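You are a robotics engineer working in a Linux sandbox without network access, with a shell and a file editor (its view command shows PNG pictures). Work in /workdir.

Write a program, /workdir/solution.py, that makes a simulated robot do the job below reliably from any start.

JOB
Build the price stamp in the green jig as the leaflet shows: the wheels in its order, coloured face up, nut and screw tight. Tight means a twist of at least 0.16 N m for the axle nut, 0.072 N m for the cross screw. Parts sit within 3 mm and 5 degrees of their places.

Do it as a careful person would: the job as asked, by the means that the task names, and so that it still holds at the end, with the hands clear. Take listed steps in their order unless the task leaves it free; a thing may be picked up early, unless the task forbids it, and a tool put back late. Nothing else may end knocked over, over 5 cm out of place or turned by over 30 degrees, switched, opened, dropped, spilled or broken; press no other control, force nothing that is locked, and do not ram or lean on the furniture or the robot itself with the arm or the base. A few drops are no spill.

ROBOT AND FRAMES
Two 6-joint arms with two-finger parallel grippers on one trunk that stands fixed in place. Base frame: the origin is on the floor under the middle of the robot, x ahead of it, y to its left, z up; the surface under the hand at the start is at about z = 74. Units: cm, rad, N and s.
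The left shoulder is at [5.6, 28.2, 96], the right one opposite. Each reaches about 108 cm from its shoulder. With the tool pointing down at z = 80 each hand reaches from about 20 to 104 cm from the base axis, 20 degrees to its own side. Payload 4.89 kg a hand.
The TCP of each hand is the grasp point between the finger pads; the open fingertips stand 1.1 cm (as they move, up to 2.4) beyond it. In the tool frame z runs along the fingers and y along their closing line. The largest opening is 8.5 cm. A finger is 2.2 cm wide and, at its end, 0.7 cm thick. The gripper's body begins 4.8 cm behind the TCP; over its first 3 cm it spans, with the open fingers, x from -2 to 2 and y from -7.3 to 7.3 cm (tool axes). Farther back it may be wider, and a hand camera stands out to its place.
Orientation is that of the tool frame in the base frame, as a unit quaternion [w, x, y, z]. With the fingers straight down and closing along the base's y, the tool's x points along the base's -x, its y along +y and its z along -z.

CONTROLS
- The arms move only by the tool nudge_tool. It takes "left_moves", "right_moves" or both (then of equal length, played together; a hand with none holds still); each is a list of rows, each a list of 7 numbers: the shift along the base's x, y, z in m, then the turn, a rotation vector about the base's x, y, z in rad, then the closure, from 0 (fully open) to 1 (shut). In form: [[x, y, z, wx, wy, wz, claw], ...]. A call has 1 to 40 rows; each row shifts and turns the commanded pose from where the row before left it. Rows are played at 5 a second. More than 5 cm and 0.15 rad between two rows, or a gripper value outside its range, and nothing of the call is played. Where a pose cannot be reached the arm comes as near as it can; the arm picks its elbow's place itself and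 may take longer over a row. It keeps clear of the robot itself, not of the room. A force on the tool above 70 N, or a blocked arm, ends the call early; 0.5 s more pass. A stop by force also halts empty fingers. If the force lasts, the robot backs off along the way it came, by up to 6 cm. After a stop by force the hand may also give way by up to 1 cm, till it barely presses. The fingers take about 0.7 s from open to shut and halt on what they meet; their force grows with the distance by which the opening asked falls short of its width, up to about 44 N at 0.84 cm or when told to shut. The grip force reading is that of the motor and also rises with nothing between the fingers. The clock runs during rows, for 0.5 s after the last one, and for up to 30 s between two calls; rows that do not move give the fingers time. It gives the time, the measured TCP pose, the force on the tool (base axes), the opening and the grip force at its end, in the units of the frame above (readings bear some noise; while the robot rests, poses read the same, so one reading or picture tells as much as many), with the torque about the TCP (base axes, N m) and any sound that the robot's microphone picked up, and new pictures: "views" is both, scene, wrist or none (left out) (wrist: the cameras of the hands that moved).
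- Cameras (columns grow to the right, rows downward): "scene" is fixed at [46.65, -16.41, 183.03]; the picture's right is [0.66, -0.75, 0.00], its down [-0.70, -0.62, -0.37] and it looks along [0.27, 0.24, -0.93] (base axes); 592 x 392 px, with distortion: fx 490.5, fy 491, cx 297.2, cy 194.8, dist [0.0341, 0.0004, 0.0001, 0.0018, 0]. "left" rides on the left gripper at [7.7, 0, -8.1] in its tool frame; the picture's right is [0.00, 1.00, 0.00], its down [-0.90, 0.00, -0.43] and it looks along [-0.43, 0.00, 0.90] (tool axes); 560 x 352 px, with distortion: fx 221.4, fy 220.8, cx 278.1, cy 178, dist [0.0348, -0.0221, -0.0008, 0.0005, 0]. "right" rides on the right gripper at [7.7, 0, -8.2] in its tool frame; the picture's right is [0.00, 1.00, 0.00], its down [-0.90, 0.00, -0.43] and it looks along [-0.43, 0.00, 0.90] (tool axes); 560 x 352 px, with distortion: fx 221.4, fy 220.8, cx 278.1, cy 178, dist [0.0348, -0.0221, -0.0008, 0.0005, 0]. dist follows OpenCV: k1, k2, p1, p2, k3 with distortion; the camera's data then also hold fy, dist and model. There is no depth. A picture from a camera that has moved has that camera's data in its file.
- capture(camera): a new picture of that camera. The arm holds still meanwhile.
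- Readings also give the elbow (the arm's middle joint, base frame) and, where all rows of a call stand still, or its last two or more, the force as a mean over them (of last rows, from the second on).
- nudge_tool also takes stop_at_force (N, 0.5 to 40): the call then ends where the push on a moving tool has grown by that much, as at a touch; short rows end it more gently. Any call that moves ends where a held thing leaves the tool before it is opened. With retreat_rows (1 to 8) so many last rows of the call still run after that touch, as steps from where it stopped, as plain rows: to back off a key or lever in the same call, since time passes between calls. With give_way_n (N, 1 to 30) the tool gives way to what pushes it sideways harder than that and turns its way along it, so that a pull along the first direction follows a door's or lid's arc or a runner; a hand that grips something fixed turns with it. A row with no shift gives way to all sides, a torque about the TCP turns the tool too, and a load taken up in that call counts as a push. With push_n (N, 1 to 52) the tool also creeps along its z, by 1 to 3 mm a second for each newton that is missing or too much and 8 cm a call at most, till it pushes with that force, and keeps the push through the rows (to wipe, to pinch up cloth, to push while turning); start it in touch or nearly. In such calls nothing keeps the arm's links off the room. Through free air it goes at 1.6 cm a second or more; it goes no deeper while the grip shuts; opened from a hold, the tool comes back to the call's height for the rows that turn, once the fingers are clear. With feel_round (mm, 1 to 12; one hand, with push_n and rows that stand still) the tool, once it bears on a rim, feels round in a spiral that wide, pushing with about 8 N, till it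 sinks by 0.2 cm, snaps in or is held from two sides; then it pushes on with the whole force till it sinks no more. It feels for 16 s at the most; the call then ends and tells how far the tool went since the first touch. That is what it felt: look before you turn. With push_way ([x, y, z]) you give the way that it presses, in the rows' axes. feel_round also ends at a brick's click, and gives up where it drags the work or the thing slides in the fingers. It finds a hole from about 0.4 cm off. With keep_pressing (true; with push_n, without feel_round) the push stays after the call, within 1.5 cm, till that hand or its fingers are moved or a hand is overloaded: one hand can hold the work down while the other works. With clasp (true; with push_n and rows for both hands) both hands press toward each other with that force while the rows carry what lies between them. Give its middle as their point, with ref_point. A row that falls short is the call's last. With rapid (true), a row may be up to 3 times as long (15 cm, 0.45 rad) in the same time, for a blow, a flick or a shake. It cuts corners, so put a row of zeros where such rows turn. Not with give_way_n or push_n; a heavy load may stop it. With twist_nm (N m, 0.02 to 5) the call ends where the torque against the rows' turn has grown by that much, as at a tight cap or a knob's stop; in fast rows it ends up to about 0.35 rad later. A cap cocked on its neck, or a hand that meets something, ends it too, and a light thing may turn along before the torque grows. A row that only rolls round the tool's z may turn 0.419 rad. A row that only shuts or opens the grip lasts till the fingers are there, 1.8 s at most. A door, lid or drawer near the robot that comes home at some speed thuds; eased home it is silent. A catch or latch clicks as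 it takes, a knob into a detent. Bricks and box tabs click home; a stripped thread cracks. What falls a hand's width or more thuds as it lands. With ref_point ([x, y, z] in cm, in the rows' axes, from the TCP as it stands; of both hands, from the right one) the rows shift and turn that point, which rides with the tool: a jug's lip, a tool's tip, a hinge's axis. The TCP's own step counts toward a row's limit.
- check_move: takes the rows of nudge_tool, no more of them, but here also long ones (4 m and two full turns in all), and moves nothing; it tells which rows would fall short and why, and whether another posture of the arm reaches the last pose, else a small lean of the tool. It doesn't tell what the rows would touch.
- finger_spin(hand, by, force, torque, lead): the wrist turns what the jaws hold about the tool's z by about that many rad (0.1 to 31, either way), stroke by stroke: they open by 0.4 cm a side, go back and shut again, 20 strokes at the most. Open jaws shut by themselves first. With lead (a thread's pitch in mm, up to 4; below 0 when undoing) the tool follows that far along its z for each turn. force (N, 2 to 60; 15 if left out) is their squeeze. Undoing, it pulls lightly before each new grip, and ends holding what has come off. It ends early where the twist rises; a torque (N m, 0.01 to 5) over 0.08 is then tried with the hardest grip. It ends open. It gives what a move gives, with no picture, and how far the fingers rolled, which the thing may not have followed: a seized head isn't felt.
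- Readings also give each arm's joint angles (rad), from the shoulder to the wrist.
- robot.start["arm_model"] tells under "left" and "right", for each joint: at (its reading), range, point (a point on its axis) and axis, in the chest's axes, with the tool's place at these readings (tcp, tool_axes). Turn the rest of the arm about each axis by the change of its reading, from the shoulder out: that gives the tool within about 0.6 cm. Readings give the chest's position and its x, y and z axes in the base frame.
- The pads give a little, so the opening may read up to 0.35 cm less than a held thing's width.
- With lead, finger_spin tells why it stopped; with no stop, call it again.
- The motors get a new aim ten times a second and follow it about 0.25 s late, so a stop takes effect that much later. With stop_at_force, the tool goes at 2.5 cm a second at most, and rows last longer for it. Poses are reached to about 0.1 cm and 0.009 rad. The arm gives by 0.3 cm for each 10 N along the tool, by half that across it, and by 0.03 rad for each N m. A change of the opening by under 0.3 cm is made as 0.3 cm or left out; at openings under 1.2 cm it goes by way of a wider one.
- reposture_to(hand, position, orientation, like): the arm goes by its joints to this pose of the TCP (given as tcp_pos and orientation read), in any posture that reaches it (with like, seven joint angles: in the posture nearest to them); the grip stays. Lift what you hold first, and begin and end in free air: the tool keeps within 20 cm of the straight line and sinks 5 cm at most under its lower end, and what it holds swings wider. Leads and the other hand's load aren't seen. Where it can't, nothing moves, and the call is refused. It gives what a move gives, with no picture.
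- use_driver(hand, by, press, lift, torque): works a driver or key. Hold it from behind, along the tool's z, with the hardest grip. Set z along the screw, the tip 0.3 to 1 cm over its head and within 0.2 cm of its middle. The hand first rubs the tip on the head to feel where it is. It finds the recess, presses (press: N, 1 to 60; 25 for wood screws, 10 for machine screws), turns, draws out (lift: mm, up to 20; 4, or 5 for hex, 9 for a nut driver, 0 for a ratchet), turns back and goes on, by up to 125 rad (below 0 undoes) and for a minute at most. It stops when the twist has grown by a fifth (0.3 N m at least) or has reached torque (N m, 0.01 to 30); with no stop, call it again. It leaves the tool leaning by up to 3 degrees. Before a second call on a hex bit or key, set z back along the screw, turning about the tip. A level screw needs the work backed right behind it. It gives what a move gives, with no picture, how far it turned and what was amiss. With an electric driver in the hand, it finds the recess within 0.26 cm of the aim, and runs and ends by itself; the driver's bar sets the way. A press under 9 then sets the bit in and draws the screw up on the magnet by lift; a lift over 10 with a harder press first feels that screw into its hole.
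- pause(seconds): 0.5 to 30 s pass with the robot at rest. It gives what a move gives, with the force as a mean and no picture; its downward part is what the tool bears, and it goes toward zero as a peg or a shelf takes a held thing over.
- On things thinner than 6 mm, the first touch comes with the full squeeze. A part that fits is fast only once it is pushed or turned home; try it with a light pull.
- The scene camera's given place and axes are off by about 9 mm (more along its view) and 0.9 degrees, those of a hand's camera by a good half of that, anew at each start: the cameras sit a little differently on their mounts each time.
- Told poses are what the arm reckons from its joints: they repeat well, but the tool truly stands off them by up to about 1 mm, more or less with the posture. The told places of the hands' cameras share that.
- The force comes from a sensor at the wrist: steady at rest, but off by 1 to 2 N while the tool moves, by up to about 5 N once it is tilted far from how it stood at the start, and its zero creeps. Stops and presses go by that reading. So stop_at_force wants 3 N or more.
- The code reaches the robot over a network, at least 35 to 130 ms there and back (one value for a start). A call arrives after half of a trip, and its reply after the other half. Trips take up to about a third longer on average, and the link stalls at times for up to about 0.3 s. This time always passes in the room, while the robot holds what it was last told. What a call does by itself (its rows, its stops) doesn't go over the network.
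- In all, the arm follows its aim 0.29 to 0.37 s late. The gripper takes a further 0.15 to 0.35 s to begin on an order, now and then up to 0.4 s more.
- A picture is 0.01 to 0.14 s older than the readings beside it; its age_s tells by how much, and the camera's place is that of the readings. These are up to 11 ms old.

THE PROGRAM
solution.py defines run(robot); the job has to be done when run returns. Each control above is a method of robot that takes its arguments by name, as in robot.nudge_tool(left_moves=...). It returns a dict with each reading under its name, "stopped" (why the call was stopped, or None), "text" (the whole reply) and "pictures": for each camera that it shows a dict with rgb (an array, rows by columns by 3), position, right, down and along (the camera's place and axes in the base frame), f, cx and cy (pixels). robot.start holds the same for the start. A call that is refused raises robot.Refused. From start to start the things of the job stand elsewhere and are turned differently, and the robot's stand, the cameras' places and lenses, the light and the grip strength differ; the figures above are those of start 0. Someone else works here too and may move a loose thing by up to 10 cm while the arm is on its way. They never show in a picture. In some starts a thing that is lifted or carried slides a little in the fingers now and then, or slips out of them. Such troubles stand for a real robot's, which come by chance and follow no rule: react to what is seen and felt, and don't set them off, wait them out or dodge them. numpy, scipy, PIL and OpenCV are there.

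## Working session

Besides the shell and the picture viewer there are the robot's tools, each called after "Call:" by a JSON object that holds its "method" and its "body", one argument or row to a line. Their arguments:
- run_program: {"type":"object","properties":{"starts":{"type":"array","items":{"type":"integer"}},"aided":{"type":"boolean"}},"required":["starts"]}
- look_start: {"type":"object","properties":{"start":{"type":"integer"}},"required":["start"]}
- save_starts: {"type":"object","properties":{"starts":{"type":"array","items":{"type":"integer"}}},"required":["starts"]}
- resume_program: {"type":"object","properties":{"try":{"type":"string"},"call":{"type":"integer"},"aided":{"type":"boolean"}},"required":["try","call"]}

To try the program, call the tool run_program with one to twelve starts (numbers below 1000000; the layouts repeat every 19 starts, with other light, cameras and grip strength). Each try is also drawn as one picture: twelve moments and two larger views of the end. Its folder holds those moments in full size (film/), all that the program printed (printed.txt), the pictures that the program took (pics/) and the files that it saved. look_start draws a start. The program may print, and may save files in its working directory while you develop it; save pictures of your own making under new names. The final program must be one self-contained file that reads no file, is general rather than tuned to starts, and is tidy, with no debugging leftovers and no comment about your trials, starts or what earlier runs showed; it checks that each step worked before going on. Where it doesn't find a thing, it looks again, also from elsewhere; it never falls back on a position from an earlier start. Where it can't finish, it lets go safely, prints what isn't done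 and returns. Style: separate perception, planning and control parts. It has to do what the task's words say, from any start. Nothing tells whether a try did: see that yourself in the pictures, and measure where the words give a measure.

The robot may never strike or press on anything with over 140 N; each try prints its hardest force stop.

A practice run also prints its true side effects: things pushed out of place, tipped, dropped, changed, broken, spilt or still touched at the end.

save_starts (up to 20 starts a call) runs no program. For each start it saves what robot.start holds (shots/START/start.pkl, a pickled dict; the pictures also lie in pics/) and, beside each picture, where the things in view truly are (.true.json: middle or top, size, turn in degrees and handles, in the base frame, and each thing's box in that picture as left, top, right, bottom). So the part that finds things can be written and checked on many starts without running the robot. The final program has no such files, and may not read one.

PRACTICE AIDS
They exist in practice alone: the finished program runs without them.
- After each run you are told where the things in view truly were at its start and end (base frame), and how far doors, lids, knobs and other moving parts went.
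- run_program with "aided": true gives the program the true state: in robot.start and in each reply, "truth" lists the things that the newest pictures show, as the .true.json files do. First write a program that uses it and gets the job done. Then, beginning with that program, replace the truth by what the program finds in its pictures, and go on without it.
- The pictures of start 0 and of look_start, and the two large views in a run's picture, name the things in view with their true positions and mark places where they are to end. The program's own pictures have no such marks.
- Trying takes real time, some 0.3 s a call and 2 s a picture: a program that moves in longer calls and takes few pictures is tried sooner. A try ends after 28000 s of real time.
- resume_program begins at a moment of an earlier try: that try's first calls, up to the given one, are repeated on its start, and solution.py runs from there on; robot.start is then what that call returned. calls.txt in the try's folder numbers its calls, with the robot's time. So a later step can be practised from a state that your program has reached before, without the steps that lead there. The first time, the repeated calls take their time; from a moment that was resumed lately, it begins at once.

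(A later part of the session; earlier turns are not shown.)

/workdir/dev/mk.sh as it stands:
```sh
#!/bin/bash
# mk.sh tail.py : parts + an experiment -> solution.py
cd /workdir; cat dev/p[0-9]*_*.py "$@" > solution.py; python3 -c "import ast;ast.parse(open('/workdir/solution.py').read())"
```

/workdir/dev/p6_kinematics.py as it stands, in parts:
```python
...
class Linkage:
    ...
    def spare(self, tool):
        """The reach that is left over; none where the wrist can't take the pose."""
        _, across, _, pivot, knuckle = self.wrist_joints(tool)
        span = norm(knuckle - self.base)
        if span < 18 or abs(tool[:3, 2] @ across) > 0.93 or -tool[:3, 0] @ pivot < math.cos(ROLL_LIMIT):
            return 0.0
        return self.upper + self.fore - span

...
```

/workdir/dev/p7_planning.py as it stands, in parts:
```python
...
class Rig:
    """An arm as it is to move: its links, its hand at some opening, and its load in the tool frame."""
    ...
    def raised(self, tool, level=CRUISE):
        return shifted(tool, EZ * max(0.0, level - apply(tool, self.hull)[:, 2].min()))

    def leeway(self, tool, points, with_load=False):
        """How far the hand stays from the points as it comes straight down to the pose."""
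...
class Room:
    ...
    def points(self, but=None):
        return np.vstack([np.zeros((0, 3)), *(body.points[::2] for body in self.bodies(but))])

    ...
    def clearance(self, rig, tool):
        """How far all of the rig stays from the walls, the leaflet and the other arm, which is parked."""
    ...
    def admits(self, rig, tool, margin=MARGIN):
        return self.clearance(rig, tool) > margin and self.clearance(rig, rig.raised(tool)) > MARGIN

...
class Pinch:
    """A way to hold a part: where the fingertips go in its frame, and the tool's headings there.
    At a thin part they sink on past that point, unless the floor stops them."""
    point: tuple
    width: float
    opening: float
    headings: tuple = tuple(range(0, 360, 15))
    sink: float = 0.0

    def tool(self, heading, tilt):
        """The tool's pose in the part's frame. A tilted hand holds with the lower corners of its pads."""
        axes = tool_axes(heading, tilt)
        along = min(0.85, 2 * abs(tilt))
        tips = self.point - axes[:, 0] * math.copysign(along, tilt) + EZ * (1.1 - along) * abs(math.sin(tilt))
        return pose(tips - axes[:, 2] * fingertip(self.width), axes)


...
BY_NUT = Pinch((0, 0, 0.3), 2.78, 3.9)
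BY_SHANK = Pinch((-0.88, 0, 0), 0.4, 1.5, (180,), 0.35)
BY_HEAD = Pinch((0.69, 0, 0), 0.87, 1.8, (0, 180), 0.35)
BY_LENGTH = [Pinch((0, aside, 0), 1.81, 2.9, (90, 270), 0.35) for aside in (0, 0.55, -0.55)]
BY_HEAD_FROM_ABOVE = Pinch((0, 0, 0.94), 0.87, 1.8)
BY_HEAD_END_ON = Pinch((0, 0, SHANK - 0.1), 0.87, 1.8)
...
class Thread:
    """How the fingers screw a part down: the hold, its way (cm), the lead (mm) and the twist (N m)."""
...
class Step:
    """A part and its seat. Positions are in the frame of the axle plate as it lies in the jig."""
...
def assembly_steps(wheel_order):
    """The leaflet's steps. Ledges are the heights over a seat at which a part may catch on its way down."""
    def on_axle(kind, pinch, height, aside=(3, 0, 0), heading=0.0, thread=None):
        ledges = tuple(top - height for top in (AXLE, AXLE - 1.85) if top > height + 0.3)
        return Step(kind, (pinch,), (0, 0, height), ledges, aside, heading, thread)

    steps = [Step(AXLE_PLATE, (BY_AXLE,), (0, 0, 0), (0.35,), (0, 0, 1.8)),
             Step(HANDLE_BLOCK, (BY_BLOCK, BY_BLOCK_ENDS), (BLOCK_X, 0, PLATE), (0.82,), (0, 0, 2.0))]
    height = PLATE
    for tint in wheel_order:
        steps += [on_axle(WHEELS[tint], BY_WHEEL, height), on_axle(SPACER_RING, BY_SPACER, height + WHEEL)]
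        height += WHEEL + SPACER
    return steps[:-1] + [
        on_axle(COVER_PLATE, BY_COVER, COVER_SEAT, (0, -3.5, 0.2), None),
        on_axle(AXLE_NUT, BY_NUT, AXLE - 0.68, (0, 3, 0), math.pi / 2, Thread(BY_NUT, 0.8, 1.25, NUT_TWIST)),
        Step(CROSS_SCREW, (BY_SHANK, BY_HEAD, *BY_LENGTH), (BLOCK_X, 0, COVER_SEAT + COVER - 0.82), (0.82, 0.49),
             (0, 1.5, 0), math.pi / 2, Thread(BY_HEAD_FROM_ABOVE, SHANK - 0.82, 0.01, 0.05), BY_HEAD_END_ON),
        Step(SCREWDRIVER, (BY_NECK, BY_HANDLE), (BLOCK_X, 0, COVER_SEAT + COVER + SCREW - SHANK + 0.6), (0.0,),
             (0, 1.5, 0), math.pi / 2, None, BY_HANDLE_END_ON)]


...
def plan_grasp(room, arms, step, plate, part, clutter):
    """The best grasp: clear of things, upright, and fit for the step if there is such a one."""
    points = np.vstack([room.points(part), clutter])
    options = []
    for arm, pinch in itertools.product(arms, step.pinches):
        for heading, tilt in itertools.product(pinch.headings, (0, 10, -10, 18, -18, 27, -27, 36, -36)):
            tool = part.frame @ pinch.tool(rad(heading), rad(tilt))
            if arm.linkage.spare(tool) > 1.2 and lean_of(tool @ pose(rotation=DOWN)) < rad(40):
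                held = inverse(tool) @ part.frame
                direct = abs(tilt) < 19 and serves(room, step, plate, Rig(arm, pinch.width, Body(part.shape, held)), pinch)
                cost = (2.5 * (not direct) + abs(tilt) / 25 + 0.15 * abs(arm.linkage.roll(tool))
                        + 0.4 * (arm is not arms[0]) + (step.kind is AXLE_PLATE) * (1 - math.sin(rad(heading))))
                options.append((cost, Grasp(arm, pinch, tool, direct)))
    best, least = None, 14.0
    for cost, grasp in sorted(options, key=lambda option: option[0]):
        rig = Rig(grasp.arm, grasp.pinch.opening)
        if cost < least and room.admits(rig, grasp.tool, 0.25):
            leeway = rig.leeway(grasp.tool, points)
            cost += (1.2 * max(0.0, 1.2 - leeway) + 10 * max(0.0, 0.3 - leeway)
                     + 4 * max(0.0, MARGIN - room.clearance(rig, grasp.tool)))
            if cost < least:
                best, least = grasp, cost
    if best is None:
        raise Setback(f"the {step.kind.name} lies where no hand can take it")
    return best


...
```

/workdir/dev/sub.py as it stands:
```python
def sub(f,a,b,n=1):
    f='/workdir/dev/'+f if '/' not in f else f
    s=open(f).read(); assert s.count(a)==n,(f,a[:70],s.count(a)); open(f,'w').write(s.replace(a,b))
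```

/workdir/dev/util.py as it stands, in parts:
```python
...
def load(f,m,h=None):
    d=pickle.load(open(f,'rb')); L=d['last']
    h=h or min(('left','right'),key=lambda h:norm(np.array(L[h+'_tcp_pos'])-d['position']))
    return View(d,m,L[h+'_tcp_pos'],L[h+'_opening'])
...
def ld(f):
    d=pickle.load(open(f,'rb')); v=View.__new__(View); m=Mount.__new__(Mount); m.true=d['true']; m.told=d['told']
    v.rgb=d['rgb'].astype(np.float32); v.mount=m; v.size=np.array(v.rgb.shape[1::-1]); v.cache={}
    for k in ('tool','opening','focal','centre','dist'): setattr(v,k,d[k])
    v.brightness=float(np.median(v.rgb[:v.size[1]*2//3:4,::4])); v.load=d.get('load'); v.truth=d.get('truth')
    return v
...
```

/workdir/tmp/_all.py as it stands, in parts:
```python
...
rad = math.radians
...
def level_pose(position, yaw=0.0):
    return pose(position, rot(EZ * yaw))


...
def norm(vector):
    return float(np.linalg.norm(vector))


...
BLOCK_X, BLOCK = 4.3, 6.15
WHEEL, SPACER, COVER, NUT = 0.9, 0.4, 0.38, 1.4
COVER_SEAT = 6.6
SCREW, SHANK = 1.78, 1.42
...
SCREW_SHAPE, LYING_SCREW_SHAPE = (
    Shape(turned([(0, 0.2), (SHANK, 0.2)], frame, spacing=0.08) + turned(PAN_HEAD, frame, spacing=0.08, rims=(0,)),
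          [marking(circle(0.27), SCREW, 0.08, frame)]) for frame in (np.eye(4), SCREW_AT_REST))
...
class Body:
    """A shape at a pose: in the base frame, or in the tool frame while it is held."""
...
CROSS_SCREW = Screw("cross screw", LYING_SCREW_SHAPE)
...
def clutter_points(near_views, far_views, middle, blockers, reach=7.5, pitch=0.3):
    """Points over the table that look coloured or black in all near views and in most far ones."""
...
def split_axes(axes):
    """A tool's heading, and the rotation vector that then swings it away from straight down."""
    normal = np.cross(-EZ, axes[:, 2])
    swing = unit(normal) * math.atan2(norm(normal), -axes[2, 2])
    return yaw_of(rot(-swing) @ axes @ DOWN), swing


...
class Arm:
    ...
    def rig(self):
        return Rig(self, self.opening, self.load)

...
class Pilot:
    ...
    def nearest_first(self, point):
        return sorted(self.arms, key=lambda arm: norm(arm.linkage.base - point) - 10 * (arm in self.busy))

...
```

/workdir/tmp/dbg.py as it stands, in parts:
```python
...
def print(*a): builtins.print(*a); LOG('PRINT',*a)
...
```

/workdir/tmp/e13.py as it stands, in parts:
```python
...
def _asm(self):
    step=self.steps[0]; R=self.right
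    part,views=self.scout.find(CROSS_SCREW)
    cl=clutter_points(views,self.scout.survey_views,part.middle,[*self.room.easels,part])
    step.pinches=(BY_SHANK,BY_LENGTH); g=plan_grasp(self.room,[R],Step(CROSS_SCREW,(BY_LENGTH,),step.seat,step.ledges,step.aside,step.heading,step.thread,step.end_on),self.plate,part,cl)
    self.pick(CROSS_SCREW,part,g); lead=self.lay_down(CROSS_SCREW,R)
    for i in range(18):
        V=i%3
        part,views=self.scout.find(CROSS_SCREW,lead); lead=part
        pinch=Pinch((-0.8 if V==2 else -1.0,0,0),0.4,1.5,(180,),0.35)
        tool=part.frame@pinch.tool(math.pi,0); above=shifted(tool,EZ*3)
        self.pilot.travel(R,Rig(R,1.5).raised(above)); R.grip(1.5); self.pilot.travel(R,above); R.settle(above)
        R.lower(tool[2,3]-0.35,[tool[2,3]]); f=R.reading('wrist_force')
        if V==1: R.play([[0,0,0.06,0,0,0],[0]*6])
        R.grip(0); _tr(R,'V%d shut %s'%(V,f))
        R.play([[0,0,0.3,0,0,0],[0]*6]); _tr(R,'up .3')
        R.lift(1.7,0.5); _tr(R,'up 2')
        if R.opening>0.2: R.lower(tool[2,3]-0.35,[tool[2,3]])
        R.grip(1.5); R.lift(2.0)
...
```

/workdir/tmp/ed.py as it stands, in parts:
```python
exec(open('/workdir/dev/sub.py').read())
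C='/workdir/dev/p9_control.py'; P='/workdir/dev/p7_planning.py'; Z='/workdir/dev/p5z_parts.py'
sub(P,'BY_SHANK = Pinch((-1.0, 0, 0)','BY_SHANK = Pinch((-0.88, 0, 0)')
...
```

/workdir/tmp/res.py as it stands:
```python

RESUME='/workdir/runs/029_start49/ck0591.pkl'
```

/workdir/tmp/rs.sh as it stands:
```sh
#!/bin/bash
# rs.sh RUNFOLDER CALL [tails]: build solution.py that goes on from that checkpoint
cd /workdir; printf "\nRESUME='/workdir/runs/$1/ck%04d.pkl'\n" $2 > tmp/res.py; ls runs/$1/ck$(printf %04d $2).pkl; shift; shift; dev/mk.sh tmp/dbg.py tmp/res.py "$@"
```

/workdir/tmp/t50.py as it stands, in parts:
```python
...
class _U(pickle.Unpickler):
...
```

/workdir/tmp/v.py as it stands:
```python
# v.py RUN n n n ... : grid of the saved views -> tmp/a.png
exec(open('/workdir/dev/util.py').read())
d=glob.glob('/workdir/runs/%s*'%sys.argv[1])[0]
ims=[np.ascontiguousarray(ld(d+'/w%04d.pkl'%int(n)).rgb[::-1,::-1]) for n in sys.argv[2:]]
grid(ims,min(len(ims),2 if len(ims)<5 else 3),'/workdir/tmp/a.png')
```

```bash
cd /workdir; sed -i -e 's/step.pinches=(BY_SHANK,BY_LENGTH); //' -e 's/(BY_LENGTH,)/(BY_LENGTH[0],)/' -e 's/range(18)/range(20)/' -e 's/V=i%3/V=0/' -e 's/(-0.8 if V==2 else -1.0,0,0)/(-0.88,0,0)/' -e 's/if V==1: R.play(\[\[0,0,0.06,0,0,0\],\[0\]\*6\])/R.play([[0,0,-0.18,0,0,0],[0]*6]); f=R.reading("wrist_force")/' tmp/e13.py; tmp/rs.sh 029_start49 591 tmp/e13.py
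```

```text
runs/029_start49/ck0591.pkl
```

Call:
{"method": "resume_program", "body": {
  "try": "029_start49",
  "call": 591,
  "aided": true
}}

```text
start 49: the program ran to its end; ended at 2374 s after 561 calls; force stops 0; side effects: none; picture: runs/032_start49/film.png
truly, at the start (base frame, cm): axle plate middle [50.7, 3.7, 78.2], turned -177.0 degrees; handle block middle [76.9, 13.8, 76.8], turned 129.0 degrees; cover plate middle [53.2, -9.4, 75.5], turned -86.0 degrees; type wheel middle [61.8, 61.0, 74.4], turned 57.0 degrees; spacer middle [75.2, 49.7, 75.5], turned -89.0 degrees; type wheel middle [59.6, 20.5, 74.4], turned 173.0 degrees; spacer middle [75.3, 43.9, 75.5], turned -89.0 degrees; type wheel middle [67.5, 40.7, 74.9], turned 166.0 degrees; spacer middle [75.5, 38.1, 75.5], turned -89.0 degrees; type wheel middle [48.2, 15.8, 74.4], turned 123.0 degrees; spacer middle [75.6, 32.3, 75.5], turned -89.0 degrees; type wheel middle [96.1, 47.0, 74.4], turned -153.0 degrees; axle nut middle [65.4, 2.8, 74.7], turned 153.0 degrees; cross screw middle [69.9, -23.9, 74.8], turned -48.0 degrees; frame tray middle [60.1, -15.5, 75.1], turned -86.0 degrees; stubby screwdriver middle [53.9, -20.9, 76.1], turned -86.0 degrees
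truly, at the end (base frame, cm): axle plate middle [69.8, 16.2, 79.2], turned -90.0 degrees; handle block middle [69.9, 11.1, 78.5], turned -89.0 degrees; cover plate middle [69.8, 16.2, 81.8], turned -89.0 degrees; type wheel middle [69.8, 18.5, 75.8], turned -123.0 degrees; type wheel middle [69.9, 18.5, 77.1], turned 106.0 degrees; type wheel middle [69.8, 18.5, 78.4], turned 40.0 degrees; type wheel middle [69.8, 18.5, 79.7], turned 109.0 degrees; type wheel middle [69.8, 18.5, 81.0], turned 159.0 degrees; axle nut middle [69.8, 18.5, 82.7], turned -104.0 degrees; cross screw middle [54.9, 13.0, 74.3], turned 167.0 degrees; stubby screwdriver middle [53.9, -20.9, 76.1], turned -86.0 degrees; letter s block middle [62.0, -42.9, 75.7], turned -94.0 degrees; letter y block middle [62.0, -48.3, 75.7], turned -90.0 degrees; frame tray middle [60.1, -15.4, 75.1], turned -86.0 degrees; type wheel tray middle [67.8, 40.8, 74.8], turned -89.0 degrees; letter t block middle [68.8, -42.9, 75.7], turned -86.0 degrees
built
```

```bash
cd /workdir; grep -h -e "V[0-9]" -e "up 2" runs/032_start49/log.txt | sed -e 's/^ *[0-9]* #[0-9]* *//' | paste - - | cut -c1-170
```

```text
V0 shut [-0.6 -0.2  4.4] 0.41 z76.42 [0.1 1.2 4.6] [ 0.86 -0.04  2.12] 79	up 2 0.0 z77.78 [ 0.3  1.  -0.1] [0.75 0.88 3.48] 80
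V0 shut [0.1 0.5 0.9] 0.41 z76.56 [0.  0.3 4.1] [ 0.83 -0.02  2.26] 80	up 2 0.0 z78.59 [0.3 0.6 0. ] [ 0.83 -0.03  4.29] 80
V0 shut [-0.8 -0.1  4. ] 0.36 z76.40 [0.  0.3 4.3] [ 0.94 -0.03  2.01] 78	up 2 0.36 z78.25 [ 0.3  1.  -0.3] [ 0.93 -0.01  2.06] 78
V0 shut [-0.8 -0.1  4.4] 0.41 z76.41 [-0.4  0.   4.5] [0.87 0.   2.01] 79	up 2 0.41 z78.20 [ 0.1  0.4 -0.3] [ 0.79 -0.01  2.  ] 79
V0 shut [-0.8  0.1  4.2] 0.41 z76.40 [0.3 0.7 4.4] [ 0.95 -0.    2.  ] 80	up 2 0.41 z78.24 [ 0.   0.6 -0.7] [0.94 0.03 2.04] 80
V0 shut [-0.9  0.1  4.4] 0.41 z76.40 [-0.6  0.9  3.4] [ 0.88 -0.01  2.  ] 80	up 2 0.41 z78.24 [ 0.   1.1 -0.6] [0.93 0.02 2.04] 80
V0 shut [-1.2  0.6  4.2] 0.36 z76.40 [-1.3  0.8  4.9] [0.88 0.04 2.  ] 80	up 2 0.36 z78.26 [-0.1  0.9 -0.5] [ 0.9  -0.05  2.06] 80
V0 shut [-0.5  0.4  4.6] 0.41 z76.39 [-0.7  0.5  5.6] [ 0.94 -0.02  1.99] 80	up 2 0.36 z78.19 [ 0.2  0.9 -0.3] [0.94 0.   2.09] 80
V0 shut [-0.9  0.1  4.4] 0.41 z76.41 [0.1 0.7 3.8] [ 0.9  -0.01  2.11] 80	up 2 0.41 z78.22 [ 0.   0.9 -0.7] [ 0.86 -0.01  2.12] 80
V0 shut [0.2 2.  3.6] 0.41 z76.41 [-1.1  1.   3.5] [ 0.8  -0.04  2.01] 79	up 2 0.41 z78.20 [ 0.   1.  -0.1] [0.85 0.01 2.  ] 79
V0 shut [-1.1 -0.1  4.2] 0.41 z76.39 [-0.6  0.7  4.2] [0.83 0.02 1.99] 78	up 2 0.41 z78.19 [ 0.1  0.7 -0.5] [0.76 0.01 1.99] 78
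V0 shut [-1.2  0.4  4.2] 0.41 z76.41 [-0.4  0.4  4.4] [ 0.9  -0.05  2.11] 79	up 2 0.0 z77.85 [ 0.2  0.5 -0.2] [0.89 0.01 3.55] 80
V0 shut [-0.6 -0.3  4.5] 0.41 z76.40 [-0.2  0.1  4.3] [ 0.77 -0.07  2.1 ] 79	up 2 0.41 z78.20 [ 0.3  0.8 -0.1] [ 0.83 -0.01  2.1 ] 79
V0 shut [-0.5 -0.2  4.6] 0.41 z76.40 [-0.2  0.2  4.7] [ 0.86 -0.    2.  ] 78	up 2 0.41 z78.19 [0.  0.3 0. ] [ 0.84 -0.07  1.99] 78
V0 shut [0.6 1.9 3.8] 0.36 z76.40 [-1.   0.   5.2] [0.85 0.01 2.  ] 78	up 2 0.36 z78.20 [-0.4  0.7 -0.4] [0.84 0.03 2.  ] 78
V0 shut [0.4 1.7 4.2] 0.41 z76.40 [0.2 0.9 4.3] [0.89 0.03 2.1 ] 79	up 2 0.0 z77.81 [0.1 0.8 0.2] [1.03 0.   3.51] 80
V0 shut [-0.7 -0.5  4.7] 0.41 z76.40 [0.  0.4 3.8] [ 0.76 -0.01  2.  ] 79	up 2 0.41 z78.17 [-0.1  0.4 -0.4] [ 0.79 -0.02  1.97] 79
V0 shut [-0.9 -0.5  4.6] 0.41 z76.41 [0.7 0.3 4.4] [0.87 0.   2.01] 82	up 2 0.41 z78.23 [-0.2  0.3  0.2] [0.89 0.02 2.03] 82
V0 shut [-1.6 -0.6  4.4] 0.36 z76.39 [-0.5 -0.3  4.6] [ 0.96 -0.    1.99] 79	up 2 0.36 z78.19 [ 0.   0.3 -0.2] [0.9  0.01 1.99] 79
V0 shut [-0.8 -0.3  4.4] 0.36 z76.39 [-0.7  0.2  4.4] [0.77 0.   1.99] 80	up 2 0.36 z78.18 [ 0.   0.2 -0.6] [ 0.77 -0.03  2.08] 80
```

```bash
cd /workdir; tmp/rs.sh 031_start57 569
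```

```text
runs/031_start57/ck0569.pkl
```

Call:
{"method": "resume_program", "body": {
  "try": "031_start57",
  "call": 569,
  "aided": true
}}

```text
start 57: the program ran to its end; ended at 1929 s after 186 calls; force stops 0; side effects: none; picture: runs/033_start57/film.png
truly, at the start (base frame, cm): axle plate middle [66.3, 1.4, 78.2], turned 71.0 degrees; handle block middle [78.2, -40.8, 76.5], turned 143.0 degrees; cover plate middle [72.3, -16.0, 75.5], turned -90.0 degrees; type wheel middle [54.4, 20.3, 74.4], turned -22.0 degrees; spacer middle [86.4, 39.2, 75.5], turned -90.0 degrees; type wheel middle [86.4, 13.9, 74.4], turned -33.0 degrees; spacer middle [86.4, 33.4, 75.5], turned -90.0 degrees; type wheel middle [64.8, 10.4, 74.4], turned -62.0 degrees; spacer middle [86.4, 27.6, 75.5], turned -90.0 degrees; type wheel middle [75.6, 25.6, 74.9], turned 166.0 degrees; spacer middle [86.4, 21.8, 75.5], turned -90.0 degrees; type wheel middle [77.1, 38.5, 74.9], turned -127.0 degrees; axle nut middle [98.8, -22.4, 74.7], turned 62.0 degrees; cross screw middle [78.6, -8.4, 74.3], turned -65.0 degrees; stubby screwdriver middle [72.3, -27.5, 76.1], turned -90.0 degrees; type wheel tray middle [78.8, 30.5, 74.8], turned -90.0 degrees
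truly, at the end (base frame, cm): axle plate middle [79.8, 6.2, 79.2], turned -90.0 degrees; handle block middle [79.9, 1.1, 78.5], turned -90.0 degrees; cover plate middle [79.8, 6.2, 81.8], turned -89.0 degrees; type wheel middle [79.8, 8.5, 75.8], turned -101.0 degrees; type wheel middle [79.8, 8.5, 78.4], turned -25.0 degrees; type wheel middle [79.8, 8.5, 77.1], turned -124.0 degrees; type wheel middle [79.8, 8.5, 79.7], turned 85.0 degrees; type wheel middle [79.8, 8.5, 81.0], turned 139.0 degrees; axle nut middle [79.8, 8.5, 82.7], turned -8.0 degrees; cross screw middle [79.9, 4.2, 81.5], turned -117.0 degrees; stubby screwdriver middle [72.3, -27.6, 76.1], turned -91.0 degrees
built
```

```bash
cd /workdir; tmp/rs.sh 031_start47 620
```

```text
runs/031_start47/ck0620.pkl
```

Call:
{"method": "resume_program", "body": {
  "try": "031_start47",
  "call": 620,
  "aided": true
}}

```text
start 47: the program ran to its end; ended at 2045 s after 258 calls; force stops 0; side effects: none; picture: runs/034_start47/film.png
truly, at the start (base frame, cm): axle plate middle [83.9, -8.2, 78.2], turned 59.0 degrees; handle block middle [82.4, 4.0, 76.5], turned -121.0 degrees; cover plate middle [67.3, -21.0, 75.5], turned -90.0 degrees; type wheel middle [74.3, 20.4, 74.9], turned 97.0 degrees; spacer middle [81.4, 34.2, 75.5], turned -90.0 degrees; type wheel middle [52.4, 30.1, 74.4], turned -61.0 degrees; spacer middle [81.4, 28.4, 75.5], turned -90.0 degrees; type wheel middle [62.6, -9.5, 74.4], turned -109.0 degrees; spacer middle [81.4, 22.6, 75.5], turned -90.0 degrees; type wheel middle [58.0, 5.0, 74.4], turned -134.0 degrees; spacer middle [81.4, 16.8, 75.5], turned -90.0 degrees; type wheel middle [76.4, 45.8, 74.4], turned 40.0 degrees; axle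 nut middle [94.5, -41.4, 74.7], turned 101.0 degrees; cross screw middle [87.4, -15.3, 74.4], turned 75.0 degrees; stubby screwdriver middle [67.3, -32.5, 76.1], turned -90.0 degrees; frame tray middle [73.8, -27.5, 75.1], turned -90.0 degrees
truly, at the end (base frame, cm): axle plate middle [74.8, 1.2, 79.2], turned -89.0 degrees; handle block middle [74.9, -4.0, 78.5], turned -89.0 degrees; cover plate middle [74.8, 1.2, 81.8], turned -89.0 degrees; type wheel middle [74.8, 3.5, 75.8], turned -5.0 degrees; type wheel middle [74.8, 3.5, 77.1], turned -147.0 degrees; type wheel middle [74.8, 3.5, 78.4], turned 147.0 degrees; type wheel middle [74.8, 3.5, 79.7], turned 171.0 degrees; type wheel middle [74.8, 3.5, 81.0], turned -84.0 degrees; axle nut middle [74.8, 3.5, 82.7], turned 164.0 degrees; cross screw middle [88.7, -14.5, 74.3], turned 137.0 degrees; stubby screwdriver middle [67.3, -32.5, 76.1], turned -90.0 degrees; frame tray middle [73.8, -27.5, 75.1], turned -90.0 degrees; type wheel tray middle [73.8, 25.5, 74.8], turned -90.0 degrees; letter s block middle [67.0, -57.9, 75.7], turned -94.0 degrees
cross screw: the fingers did not shut on the part as planned; trying again
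cross screw: the fingers did not shut on the part as planned; trying again
cross screw: the cross screw lies where no hand can take it; trying again
cross screw: the cross screw lies where no hand can take it; trying again
cross screw: the cross screw lies where no hand can take it; trying again
Stopped no cross screw was found
```

```bash
cd /workdir; cat runs/034_start47/log.txt | grep -v survey | sed -e 's/^ *[0-9]* #//' -e 's/np.float[0-9]*//g' -e 's/  */ /g' | cut -c1-170 | head -40; grep -h -B6 "shut [a-z]* " runs/0[23]*/log.txt | grep -e "w 1.81" -A6 | grep -e "w 1.81" -e shut | sed -e 's/^ *[0-9]* #//' | cut -c1-100 | paste - - | head -30
```

```text
620 STEP cross screw 
645 leads cross screw 12 [([87.0, -15.0], (0.82)), ([67.0, -36.0], (0.26)), ([67.0, -33.0], (0.21)), ([68.0, -33.0], (0.18))] 27s
652 seen cross screw [ 87.36 -15.28 74. ] y-108.0 l0.0 s0.63 [649, 652] | true cross screw [87.4, -15.3, 74.4] y75.0 l79
652 grasp right [ 86.7 -15.06 76.63] h-18 t18 w 1.81 STAGE leeway 0.20 252 0.4s
659 again [-0.11 0.1 -0.01] s0.66
660 lower touch [ 86.72 -15.09 76.61] over last -0.02 op 2.93
660 at [ 86.72 -15.09 76.61] h-18 t18
661 shut right 0.4 gf 24.2
662 PRINT cross screw: the fingers did not shut on the part as planned; trying again
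670 seen cross screw [ 87.96 -14.87 74. ] y-112.0 l0.0 s0.61 [667, 670] | true cross screw [88.0, -14.9, 74.3] y151.0 l80
670 grasp right [ 86.78 -14.39 76.6 ] h158 t36 w 1.81 STAGE leeway 0.38 216 0.2s
679 again [-0.02 0.06 -0. ] s0.63
680 lower touch [ 86.74 -14.43 76.58] over last -0.02 op 2.93
680 at [ 86.74 -14.43 76.58] h158 t36
681 shut right 0.0 gf 18.2
682 PRINT cross screw: the fingers did not shut on the part as planned; trying again
689 seen cross screw [ 88.6 -14.42 74.5 ] y-113.0 l0.0 s0.20 [687, 689] | true cross screw [88.7, -14.5, 74.3] y137.0 l80
689 leads cross screw 1 [([109.0, -23.0], (0.39)), ([89.0, -14.0], (0.17)), ([80.0, -24.0], (0.13))] 2s
714 leads cross screw 12 [([89.0, -16.0], (0.29)), ([68.0, -57.0], (0.27)), ([67.0, -36.0], (0.2)), ([67.0, -33.0], (0.19))] 23s
739 leads cross screw 12 [([89.0, -14.0], (0.49)), ([76.0, -56.0], (0.22)), ([68.0, -33.0], (0.18)), ([67.0, -36.0], (0.14))] 28s
743 seen cross screw [ 88.76 -14.57 74. ] y-120.0 l0.0 s0.57 [741, 743] | true cross screw [88.7, -14.5, 74.3] y137.0 l80
743 PRINT cross screw: the cross screw lies where no hand can take it; trying again
747 seen cross screw [ 88.65 -14.38 74.5 ] y-112.0 l0.0 s0.20 [745, 747] | true cross screw [88.7, -14.5, 74.3] y137.0 l80
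747 leads cross screw 1 [([109.0, -24.0], (0.46)), ([89.0, -14.0], (0.31)), ([79.0, -24.0], (0.28))] 2s
772 leads cross screw 12 [([89.0, -14.0], (0.56)), ([89.0, -16.0], (0.25)), ([67.0, -36.0], (0.21)), ([67.0, -33.0], (0.17))] 23s
777 seen cross screw [ 88.79 -14.51 74. ] y-120.0 l0.0 s0.59 [775, 777] | true cross screw [88.7, -14.5, 74.3] y137.0 l80
777 PRINT cross screw: the cross screw lies where no hand can take it; trying again
781 seen cross screw [ 88.75 -14.55 74. ] y-120.0 l0.0 s0.61 [779, 781] | true cross screw [88.7, -14.5, 74.3] y137.0 l80
781 PRINT cross screw: the cross screw lies where no hand can take it; trying again
785 seen cross screw [ 88.71 -14.51 74. ] y-127.0 l0.0 s0.40 [783, 785] | true cross screw [88.7, -14.5, 74.3] y137.0 l80
785 leads cross screw 1 [([80.0, -24.0], (0.26)), ([109.0, -24.0], (0.25)), ([89.0, -15.0], (0.22))] 2s
810 leads cross screw 12 [([89.0, -15.0], (0.36)), ([89.0, -14.0], (0.27)), ([67.0, -36.0], (0.18)), ([67.0, -33.0], (0.17))] 20s
816 seen cross screw [ 88.88 -14.99 74.5 ] y112.0 l0.0 s0.18 [814, 816] | true cross screw [88.7, -14.5, 74.3] y137.0 l80
816 leads cross screw 1 [([108.0, -22.0], (0.32)), ([89.0, -14.0], (0.22)), ([80.0, -24.0], (0.15))] 2s
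841 leads cross screw 12 [([89.0, -14.0], (0.55)), ([67.0, -37.0], (0.19)), ([68.0, -33.0], (0.17)), ([69.0, -31.0], (0.12))] 14s
846 seen cross screw [ 88.7 -14.37 74.5 ] y-113.0 l0.0 s0.29 [844, 846] | true cross screw [88.7, -14.5, 74.3] y137.0 l80
846 leads cross screw 1 [([109.0, -24.0], (0.24)), ([89.0, -14.0], (0.2))] 1s
871 leads cross screw 12 [([88.0, -14.0], (0.36)), ([68.0, -57.0], (0.21)), ([74.0, -57.0], (0.2)), ([66.0, -31.0], (0.15))] 16s
877 seen cross screw [ 88.74 -14.49 74. ] y-123.0 l0.0 s0.30 [875, 877] | true cross screw [88.7, -14.5, 74.3] y137.0 l80
877 leads cross screw 1 [([109.0, -24.0], (0.4)), ([89.0, -14.0], (0.34)), ([81.0, -24.0], (0.09))] 1s
676  grasp right [ 92.9  -16.64  76.63] h82 t18 w 1.81 STAGE leeway 9.00 0 0.0s	688 PRINT cross screw: the fingers did not shut on the part as planned; trying again
677  grasp right [ 92.98 -16.6   76.63] h78 t18 w 1.81 STAGE leeway 9.00 0 0.0s	685   shut right 1.8 gf 26.9
677  grasp right [ 92.96 -16.63  76.63] h83 t18 w 1.81 STAGE leeway 9.00 0 0.1s	688   shut right 1.84 gf 26.8
804  grasp right [ 75.72 -19.93  77.06] h82 t10 w 1.81 STAGE leeway 0.08 870 0.4s	815   shut right 2.4 gf 39.5
816 PRINT cross screw: the fingers did not shut on the part as planned; trying again	640  grasp right [ 70.   -23.98  77.13] h-15 t18 w 1.81 STAGE leeway -0.00 870 0.4s
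651   shut right 1.8 gf 31.8	591  grasp right [ 65.49 -12.51  77.13] h102 t18 w 1.81 STAGE leeway 0.46 589 0.8s
602   shut right 0.44 gf 22.4	603 PRINT cross screw: the fingers did not shut on the part as planned; trying again
611  grasp right [ 66.08 -12.28  77.15] h97 t27 w 1.81 STAGE leeway 0.32 530 0.8s	619   shut right 0.39 gf 22.3
620 PRINT cross screw: the fingers did not shut on the part as planned; trying again	624  grasp right [ 69.9  -23.89  76.91] h-15 t0 w 1.81 direct leeway -0.32 849 0.1s
635   shut right 1.84 gf 31.5	759  grasp right [ 92.99 -16.77  76.63] h82 t18 w 1.81 STAGE leeway 9.00 0 0.1s
767   shut right 0.4 gf 24.5	768 PRINT cross screw: the fingers did not shut on the part as planned; trying again
775  grasp right [ 93.76 -16.51  76.63] h86 t18 w 1.81 STAGE leeway 9.00 0 0.0s	786   shut right 1.84 gf 27.7
624  grasp right [ 69.89 -23.92  76.91] h-15 t0 w 1.81 direct leeway -0.32 849 0.1s	635   shut right 1.8 gf 31.6
599  grasp right [78.68 -7.9  76.41] h86 t0 w 1.81 STAGE leeway 0.29 3089 5.1s	610   shut right 1.89 gf 21.8
652  grasp right [ 86.7  -15.06  76.63] h-18 t18 w 1.81 STAGE leeway 0.20 252 0.4s	661   shut right 0.4 gf 24.2
662 PRINT cross screw: the fingers did not shut on the part as planned; trying again	670  grasp right [ 86.78 -14.39  76.6 ] h158 t36 w 1.81 STAGE leeway 0.38 216 0.2s
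681   shut right 0.0 gf 18.2	682 PRINT cross screw: the fingers did not shut on the part as planned; trying again
```

```bash
cd /workdir; export OMP_NUM_THREADS=1 OPENBLAS_NUM_THREADS=1; python3 - <<'E'
exec(open('/workdir/dev/sub.py').read())
P='p7_planning.py'
sub(P,'''    sink: float = 0.0

''','''    sink: float = 0.0
    tilts: tuple = (0, 10, -10, 18, -18, 27, -27, 36, -36)

''')
sub(P,'''and the tool's headings there.
    At a thin part''','''and the tool's headings and tilts there.
    At a thin part''')
sub(P,"(180,), 0.35)","(180,), 0.35, (0,))")
sub(P,"(90, 270), 0.35) for aside in (0, 0.55, -0.55)]","(90, 270), 0.35, (0,)) for aside in (0, 0.45, -0.45)]")
sub(P,"itertools.product(pinch.headings, (0, 10, -10, 18, -18, 27, -27, 36, -36))","itertools.product(pinch.headings, pinch.tilts)")
sub(P,"cost = (2.5 * (not direct) + abs(tilt) / 25 +","cost = (2.5 * (not direct) + 0.3 * rank + abs(tilt) / 25 +")
sub(P,"for arm, pinch in itertools.product(arms, step.pinches):","for arm, (rank, pinch) in itertools.product(arms, enumerate(step.pinches)):")
sub(P,"room.admits(rig, grasp.tool, 0.25)","room.admits(rig, grasp.tool, 0.15)")
E
cat > tmp/t57.py <<'E'
exec(open('/workdir/tmp/t50.py').read().split('out=')[0])
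def load_b(run,n):
    b=_U(open(run+'/ck%04d.pkl'%n,'rb')).load(); b.steps=assembly_steps(['red','blue','blue','yellow','yellow'])[-len(b.steps):]; return b
def go(b,st,p,y,cl=np.zeros((0,3)),z=74):
    part=Body(st.kind.shape,level_pose((*p,z),rad(y))@st.kind.at_rest)
    try:
        g=plan_grasp(b.room,b.pilot.nearest_first(part.middle),st,b.plate,part,cl)
        h,s=split_axes(g.tool[:3,:3]); rig=Rig(g.arm,g.pinch.opening)
        return '%s w%.1f%s h%.0f t%.0f %s c%.2f l%.2f'%(g.arm.hand[0],g.pinch.width,'a' if g.pinch.point[1] else '',np.degrees(h),np.degrees(norm(s)),'D' if g.direct else 'S',b.room.clearance(rig,g.tool),rig.leeway(g.tool,np.vstack([cl,b.room.points()])))
    except Setback as e: return '--'
for run in sys.argv[1:]:
    txt=open(run+'/log.txt').read()
    m=re.search(r'#(\d+) STEP cross screw',txt)
    if not m: continue
    b=load_b(run,int(m.group(1))); rest=txt[m.end():]
    sv=[ld(run+'/w%04d.pkl'%int(n)) for n in re.search(r'survey .*?\[(.*?)\]',rest).group(1).split(',')]
    m=re.search(r'seen cross screw \[(.*?)\] y(\S+) l\S+ s(\S+) \[(\d+), (\d+)\] \| true cross',rest)
    p=np.array(m.group(1).split(),float); y=float(m.group(2)); vs=[ld(run+'/w%04d.pkl'%int(n)) for n in m.groups()[3:]]
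    part=Body(LYING_SCREW_SHAPE,level_pose(p,rad(y)))
    cl=clutter_points(vs,sv,part.middle,[*b.room.easels,part])
    print(os.path.basename(run),p,y,[go(b,b.steps[0],p[:2],y+d,cl,p[2]) for d in (0,7,-7)],flush=True)
E
python3 tmp/t57.py runs/031* runs/029_start4[13689] runs/029_start5* runs/028_start{39,42,44,45}
```

```text
031_start40 [ 93.01 -16.62  74.  ] 172.0 ['--', '--', '--']
031_start47 [ 87.34 -15.21  74.  ] -109.0 ['r w1.8 h-19 t0 S c0.19 l0.30', 'r w1.8 h-12 t0 S c0.38 l0.52', 'r w0.9 h64 t27 S c0.47 l-0.11']
031_start52 [ 63.21 -40.15  74.5 ] 57.0 ['r w0.9 h57 t0 S c24.07 l0.69', 'r w0.9 h64 t0 S c24.13 l0.81', 'r w0.9 h50 t0 S c24.02 l0.58']
031_start53 [67.71  0.29 74.  ] 124.0 ['r w0.9 h-56 t10 S c16.97 l0.39', 'r w0.9 h-49 t0 S c17.01 l0.33', 'r w1.8a h27 t0 S c16.99 l0.61']
031_start54 [ 67.33 -21.73  74.5 ] -109.0 ['r w0.4 h71 t0 D c17.51 l0.56', 'r w0.4 h78 t0 D c17.62 l0.39', 'r w0.4 h64 t0 D c17.43 l0.71']
031_start55 [ 77.04 -49.09  74.  ] 161.0 ['r w0.4 h-19 t0 D c15.96 l0.67', 'r w0.4 h-12 t0 D c15.82 l0.67', 'r w0.4 h-26 t0 D c16.19 l0.68']
031_start56 [ 84.9 -40.9  74. ] -90.0 ['r w0.4 h90 t0 D c13.33 l2.62', 'r w0.4 h97 t0 D c13.29 l2.82', 'r w0.4 h83 t0 D c13.10 l2.62']
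031_start57 [78.67 -8.45 74.  ] 172.0 ['l w1.8a h-98 t0 S c10.68 l0.25', 'l w1.8a h-91 t0 S c10.78 l0.27', 'l w1.8a h-105 t0 S c10.62 l0.04']
029_start41 [ 66.96 -27.77  74.5 ] 15.0 ['r w0.9 h15 t0 S c14.49 l1.07', 'r w0.9 h22 t0 S c14.39 l1.09', 'r w0.9 h8 t0 S c14.62 l1.19']
029_start43 [ 77.85 -29.94  74.  ] 127.0 ['r w0.4 h-53 t0 D c5.18 l1.39', 'r w0.4 h-46 t0 D c4.48 l1.45', 'r w0.4 h-60 t0 D c5.17 l1.27']
029_start46 [ 60.44 -20.36  74.5 ] 46.0 ['r w0.4 h-134 t0 D c15.07 l0.93', 'r w0.4 h-127 t0 D c15.65 l0.80', 'r w0.4 h-141 t0 D c14.60 l1.16']
029_start48 [ 56.9  -19.32  74.5 ] 68.0 ['r w0.4 h-112 t0 D c14.25 l0.94', 'r w0.4 h-105 t0 D c15.17 l1.17', 'r w0.4 h-119 t0 D c13.39 l1.02']
029_start49 [ 69.9  -23.94  74.5 ] 75.0 ['r w1.8a h-15 t0 S c12.09 l0.16', 'r w1.8a h-8 t0 S c12.23 l0.25', 'r w0.4 h-112 t0 D c12.20 l-0.27']
029_start50 [ 79.79 -36.42  74.5 ] 71.0 ['r w0.4 h-109 t0 D c14.04 l0.24', 'r w0.4 h-102 t0 D c14.93 l0.21', 'r w0.4 h-116 t0 D c13.22 l0.14']
029_start51 [ 65.52 -12.65  74.5 ] -168.0 ['r w1.8a h102 t0 S c9.95 l0.37', 'r w1.8a h-71 t0 S c9.90 l0.38', 'r w1.8a h95 t0 S c10.04 l0.13']
028_start39 [ 59.11 -32.3   74.  ] -112.0 ['r w0.4 h68 t0 D c24.49 l3.40', 'r w0.4 h75 t0 D c24.59 l3.33', 'r w0.4 h61 t0 D c24.41 l3.43']
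028_start42 [ 90.41 -24.75  74.  ] 27.0 ['r w0.9 h27 t10 S c1.56 l2.52', 'r w0.9 h34 t10 S c2.04 l2.44', 'r w0.9 h20 t0 S c1.18 l3.03']
028_start44 [ 66.41 -46.99  74.  ] 46.0 ['r w0.4 h-134 t0 D c15.84 l2.25', 'r w0.4 h-127 t0 D c15.32 l2.10', 'r w0.4 h-141 t0 D c16.49 l2.18']
028_start45 [ 61.74 -45.03  74.  ] 8.0 ['r w0.4 h-172 t0 D c20.42 l4.55', 'r w0.4 h-165 t0 D c20.17 l4.46', 'r w0.4 h-179 t0 D c20.51 l4.55']
```

```bash
cd /workdir; export OMP_NUM_THREADS=1 OPENBLAS_NUM_THREADS=1; grep -h "jig \[" runs/031_start40/log.txt; cat > tmp/t58.py <<'E'
exec(open('/workdir/tmp/t57.py').read().split('for run in sys')[0])
b=load_b('runs/031_start40',727); st=b.steps[0]
part=Body(LYING_SCREW_SHAPE,level_pose((93.01,-16.62,74),rad(172)))
for pinch in st.pinches[:3]:
  for h in pinch.headings:
    print(pinch.width,h,end=': ')
    for t in (0,10,-10,18,-18,27,-27,36,-36):
        tool=part.frame@pinch.tool(rad(h),rad(t)); rig=Rig(b.right,pinch.opening)
        print('%d:%.1f/%.1f/%.1f'%(t,b.right.linkage.spare(tool),b.room.clearance(rig,tool),b.room.clearance(rig,rig.raised(tool))),end=' ')
    print()
E
python3 tmp/t58.py; cat dev/p6_kinematics.py; python3 tmp/v.py 031_start40 757 759
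```

```text
    71 #43 jig [69.85 13.5  74.01] y-90.1 l0.0 0.83 easel [83.92  8.73 74.11] y-86.1 l0.3 walls [np.float64(68.0), np.float64(104.4)]
0.4 180: 0:1.1/-1.9/-inf 10:5.0/-1.8/0.1 -10:-3.1/-inf/-inf 18:7.8/-1.9/0.8 -18:-6.5/-inf/-inf 27:10.6/-1.7/1.2 -27:-10.6/-inf/-inf 36:12.9/-0.7/1.1 -36:-14.7/-inf/-inf 
0.87 0: 0:2.6/-1.8/0.1 10:-1.6/-inf/-inf -10:6.4/-2.0/1.1 18:-5.1/-inf/-inf -18:9.2/-1.7/1.1 27:-9.1/-inf/-inf -27:12.0/-0.8/1.0 36:-13.2/-inf/-inf -36:14.3/-0.8/1.6 
0.87 180: 0:2.6/-1.9/0.5 10:6.4/-2.0/0.7 -10:-1.6/-inf/-inf 18:9.2/-1.3/1.1 -18:-5.1/-inf/-inf 27:12.0/-1.3/1.0 -27:-9.1/-inf/-inf 36:14.3/-0.4/1.6 -36:-13.2/-inf/-inf 
1.81 90: 0:1.9/-4.7/-inf 10:0.1/-inf/-inf -10:3.7/-3.2/0.7 18:-1.5/-inf/-inf -18:4.9/-1.8/1.5 27:-3.5/-inf/-inf -27:6.1/-0.3/2.4 36:-5.6/-inf/-inf -36:7.2/1.6/2.9 
1.81 270: 0:1.9/-0.9/-inf 10:3.7/0.2/1.2 -10:0.1/-inf/-inf 18:4.9/1.4/2.4 -18:-1.5/-inf/-inf 27:6.1/2.8/2.8 -27:-3.5/-inf/-inf 36:7.2/2.9/2.9 -36:-5.6/-inf/-inf 
# ======================================================================================
# Planning: kinematics
# ======================================================================================

ROLL_LIMIT = rad(170)


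def split_axes(axes):
    """A tool's heading, and the rotation vector that then swings it away from straight down."""
    normal = np.cross(-EZ, axes[:, 2])
    swing = unit(normal) * math.atan2(norm(normal), -axes[2, 2])
    return yaw_of(rot(-swing) @ axes @ DOWN), swing


class Linkage:
    """An arm's lengths, taken from the robot's model, and its elbow-up inverse kinematics."""

    def __init__(self, model, chest):
        points = apply(chest, model["point"])
        axes = np.array(model["axis"]) @ chest[:3, :3].T
        across = axes[1]
        self.base = points[0]
        self.upper, self.fore = (norm(np.cross(points[b] - points[a], across)) for a, b in ((1, 3), (3, 4)))
        self.offset = (points[5] - self.base) @ across
        self.wrist = abs((points[6] - points[5]) @ axes[5])
        self.hand = abs((apply(chest, model["tcp"]) - points[5]) @ axes[6])

    def bearing(self, tool):
        """The direction in which the arm points when the tool is there."""
        x, y, _ = tool[:3, 3] - self.hand * tool[:3, 2] - self.base
        return math.atan2(y, x) - math.asin(np.clip(self.offset / math.hypot(x, y), -1, 1))

    def roll(self, tool):
        return wrap(split_axes(tool[:3, :3])[0] - self.bearing(tool))

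    def wrist_joints(self, tool):
        """The arm's plane, the wrist's centre and middle axis, and the knuckle at the forearm's end."""
        ahead, across = rot(EZ * self.bearing(tool))[:, :2].T
        centre = tool[:3, 3] - self.hand * tool[:3, 2]
        pivot = unit(np.cross(tool[:3, 2], across))
        return ahead, across, centre, pivot, centre - self.wrist * pivot - self.offset * across

    def spare(self, tool):
        """The reach that is left over; none where the wrist can't take the pose."""
        _, across, _, pivot, knuckle = self.wrist_joints(tool)
        span = norm(knuckle - self.base)
        if span < 18 or abs(tool[:3, 2] @ across) > 0.93 or -tool[:3, 0] @ pivot < math.cos(ROLL_LIMIT):
            return 0.0
        return self.upper + self.fore - span

    def posture(self, tool):
        """The links as spheres (centres, radii); None out of reach."""
        if self.spare(tool) < 0.6:
            return None
        ahead, across, centre, pivot, knuckle = self.wrist_joints(tool)
        span = norm(knuckle - self.base)
        lift = math.atan2(knuckle[2] - self.base[2], (knuckle - self.base) @ ahead) + math.acos(
            (span ** 2 + self.upper ** 2 - self.fore ** 2) / (2 * span * self.upper))
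        elbow = self.base + self.upper * (ahead * math.cos(lift) + EZ * math.sin(lift))
        side = unit(self.offset * across)
        links = [(elbow, elbow + 18 * side, 6.5), (elbow, knuckle, 5.0), (knuckle - 2 * side, knuckle + 13 * side, 4.5),
                 (centre - (self.wrist + 2) * pivot, centre, 4.5),
                 (centre - 2 * tool[:3, 2], tool[:3, 3] - 12 * tool[:3, 2], 4.5)]
        centres = np.vstack([np.linspace(start, end, 6) for start, end, _ in links])
        return centres, np.repeat([radius for _, _, radius in links], 6)

    def between(self, start, goal, stride=4.0, turn=0.12):
        """Poses on the straight way to the goal, with the wrist rolling within its range."""
        ends = [split_axes(frame[:3, :3]) for frame in (start, goal)]
        first, last = (self.bearing(frame) + self.roll(frame) for frame in (start, goal))
        angle = abs(last - first) + norm(ends[1][1] - ends[0][1])
        count = max(1, math.ceil(norm(goal[:3, 3] - start[:3, 3]) / stride), math.ceil(angle / turn))
        return [pose(start[:3, 3] + share * (goal[:3, 3] - start[:3, 3]),
                     rot(ends[0][1] + share * (ends[1][1] - ends[0][1])) @ tool_axes(first + share * (last - first)))
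                for share in np.arange(1, count + 1) / count]
```

View /workdir/tmp/a.png

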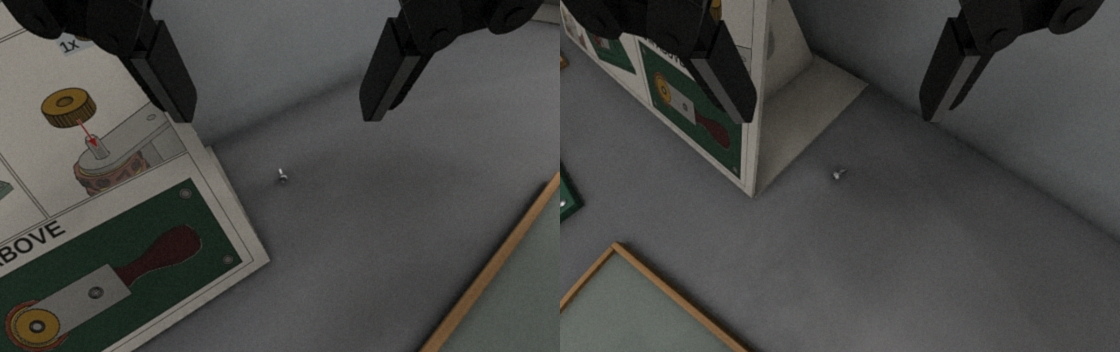

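```bash
cd /workdir; export OMP_NUM_THREADS=1 OPENBLAS_NUM_THREADS=1; python3 - <<'E'
exec(open('/workdir/dev/sub.py').read())
P='p7_planning.py'
sub(P,'''for aside in (0, 0.45, -0.45)]
''','''for aside in (0, 0.45, -0.45)]
BY_LENGTH_TILTED = Pinch((0, 0, 0), 1.81, 2.9, (90, 270), 0.35)
''')
sub(P,'''        Step(CROSS_SCREW, (BY_SHANK, BY_HEAD, *BY_LENGTH), (BLOCK_X, 0, COVER_SEAT + COVER - 0.82), (0.82, 0.49),
             (0, 1.5, 0), math.pi / 2, Thread(BY_HEAD_FROM_ABOVE, SHANK - 0.82, 0.01, 0.05), BY_HEAD_END_ON),''','''        Step(CROSS_SCREW, (BY_SHANK, BY_HEAD, *BY_LENGTH, BY_LENGTH_TILTED), (BLOCK_X, 0, COVER_SEAT + COVER - 0.82),
             (0.82, 0.49), (0, 1.5, 0), math.pi / 2, Thread(BY_HEAD_FROM_ABOVE, SHANK - 0.82, 0.01, 0.05), BY_HEAD_END_ON),''')
E
python3 tmp/t57.py runs/031_start4* runs/031_start57; tmp/rs.sh 031_start47 620
```

```text
031_start40 [ 93.01 -16.62  74.  ] 172.0 ['r w1.8 h82 t18 S c1.35 l9.00', 'r w1.8 h89 t18 S c1.61 l9.00', 'r w1.8 h75 t18 S c1.14 l9.00']
031_start47 [ 87.34 -15.21  74.  ] -109.0 ['r w1.8 h-19 t0 S c0.19 l0.30', 'r w1.8 h-12 t0 S c0.38 l0.52', 'r w1.8 h154 t36 S c0.30 l0.25']
031_start57 [78.67 -8.45 74.  ] 172.0 ['l w1.8a h-98 t0 S c10.68 l0.25', 'l w1.8a h-91 t0 S c10.78 l0.27', 'l w1.8a h-105 t0 S c10.62 l0.04']
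runs/031_start47/ck0620.pkl
```

Call:
{"method": "resume_program", "body": {
  "try": "031_start47",
  "call": 620,
  "aided": true
}}

```text
start 47: the program ran to its end; ended at 2151 s after 226 calls; force stops 0; side effects: none; picture: runs/035_start47/film.png
truly, at the start (base frame, cm): axle plate middle [83.9, -8.2, 78.2], turned 59.0 degrees; handle block middle [82.4, 4.0, 76.5], turned -121.0 degrees; cover plate middle [67.3, -21.0, 75.5], turned -90.0 degrees; type wheel middle [74.3, 20.4, 74.9], turned 97.0 degrees; spacer middle [81.4, 34.2, 75.5], turned -90.0 degrees; type wheel middle [52.4, 30.1, 74.4], turned -61.0 degrees; spacer middle [81.4, 28.4, 75.5], turned -90.0 degrees; type wheel middle [62.6, -9.5, 74.4], turned -109.0 degrees; spacer middle [81.4, 22.6, 75.5], turned -90.0 degrees; type wheel middle [58.0, 5.0, 74.4], turned -134.0 degrees; spacer middle [81.4, 16.8, 75.5], turned -90.0 degrees; type wheel middle [76.4, 45.8, 74.4], turned 40.0 degrees; axle nut middle [94.5, -41.4, 74.7], turned 101.0 degrees; cross screw middle [87.4, -15.3, 74.4], turned 75.0 degrees; stubby screwdriver middle [67.3, -32.5, 76.1], turned -90.0 degrees; frame tray middle [73.8, -27.5, 75.1], turned -90.0 degrees
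truly, at the end (base frame, cm): axle plate middle [74.8, 1.2, 79.2], turned -90.0 degrees; handle block middle [74.8, -4.0, 78.5], turned -92.0 degrees; cover plate middle [74.9, 1.2, 81.8], turned -87.0 degrees; type wheel middle [74.8, 3.5, 75.8], turned -5.0 degrees; type wheel middle [74.8, 3.5, 77.1], turned -146.0 degrees; type wheel middle [74.8, 3.5, 78.4], turned 148.0 degrees; type wheel middle [74.8, 3.5, 79.7], turned 171.0 degrees; type wheel middle [74.8, 3.5, 81.0], turned -83.0 degrees; axle nut middle [74.8, 3.5, 82.7], turned 164.0 degrees; cross screw middle [74.9, -0.8, 81.5], turned 101.0 degrees; stubby screwdriver middle [67.4, -32.6, 76.1], turned -92.0 degrees; frame tray middle [73.8, -27.5, 75.1], turned -90.0 degrees; type wheel tray middle [73.8, 25.5, 74.8], turned -90.0 degrees; letter s block middle [67.0, -57.9, 75.7], turned -94.0 degrees
cross screw: it slipped out of the fingers; trying again
built
```

```bash
cd /workdir; dev/mk.sh tmp/dbg.py; du -sh runs; df -h /workdir | tail -1
```

```text
7.4G	runs
/dev/vda        252G  8.9G   73G  11% /
```

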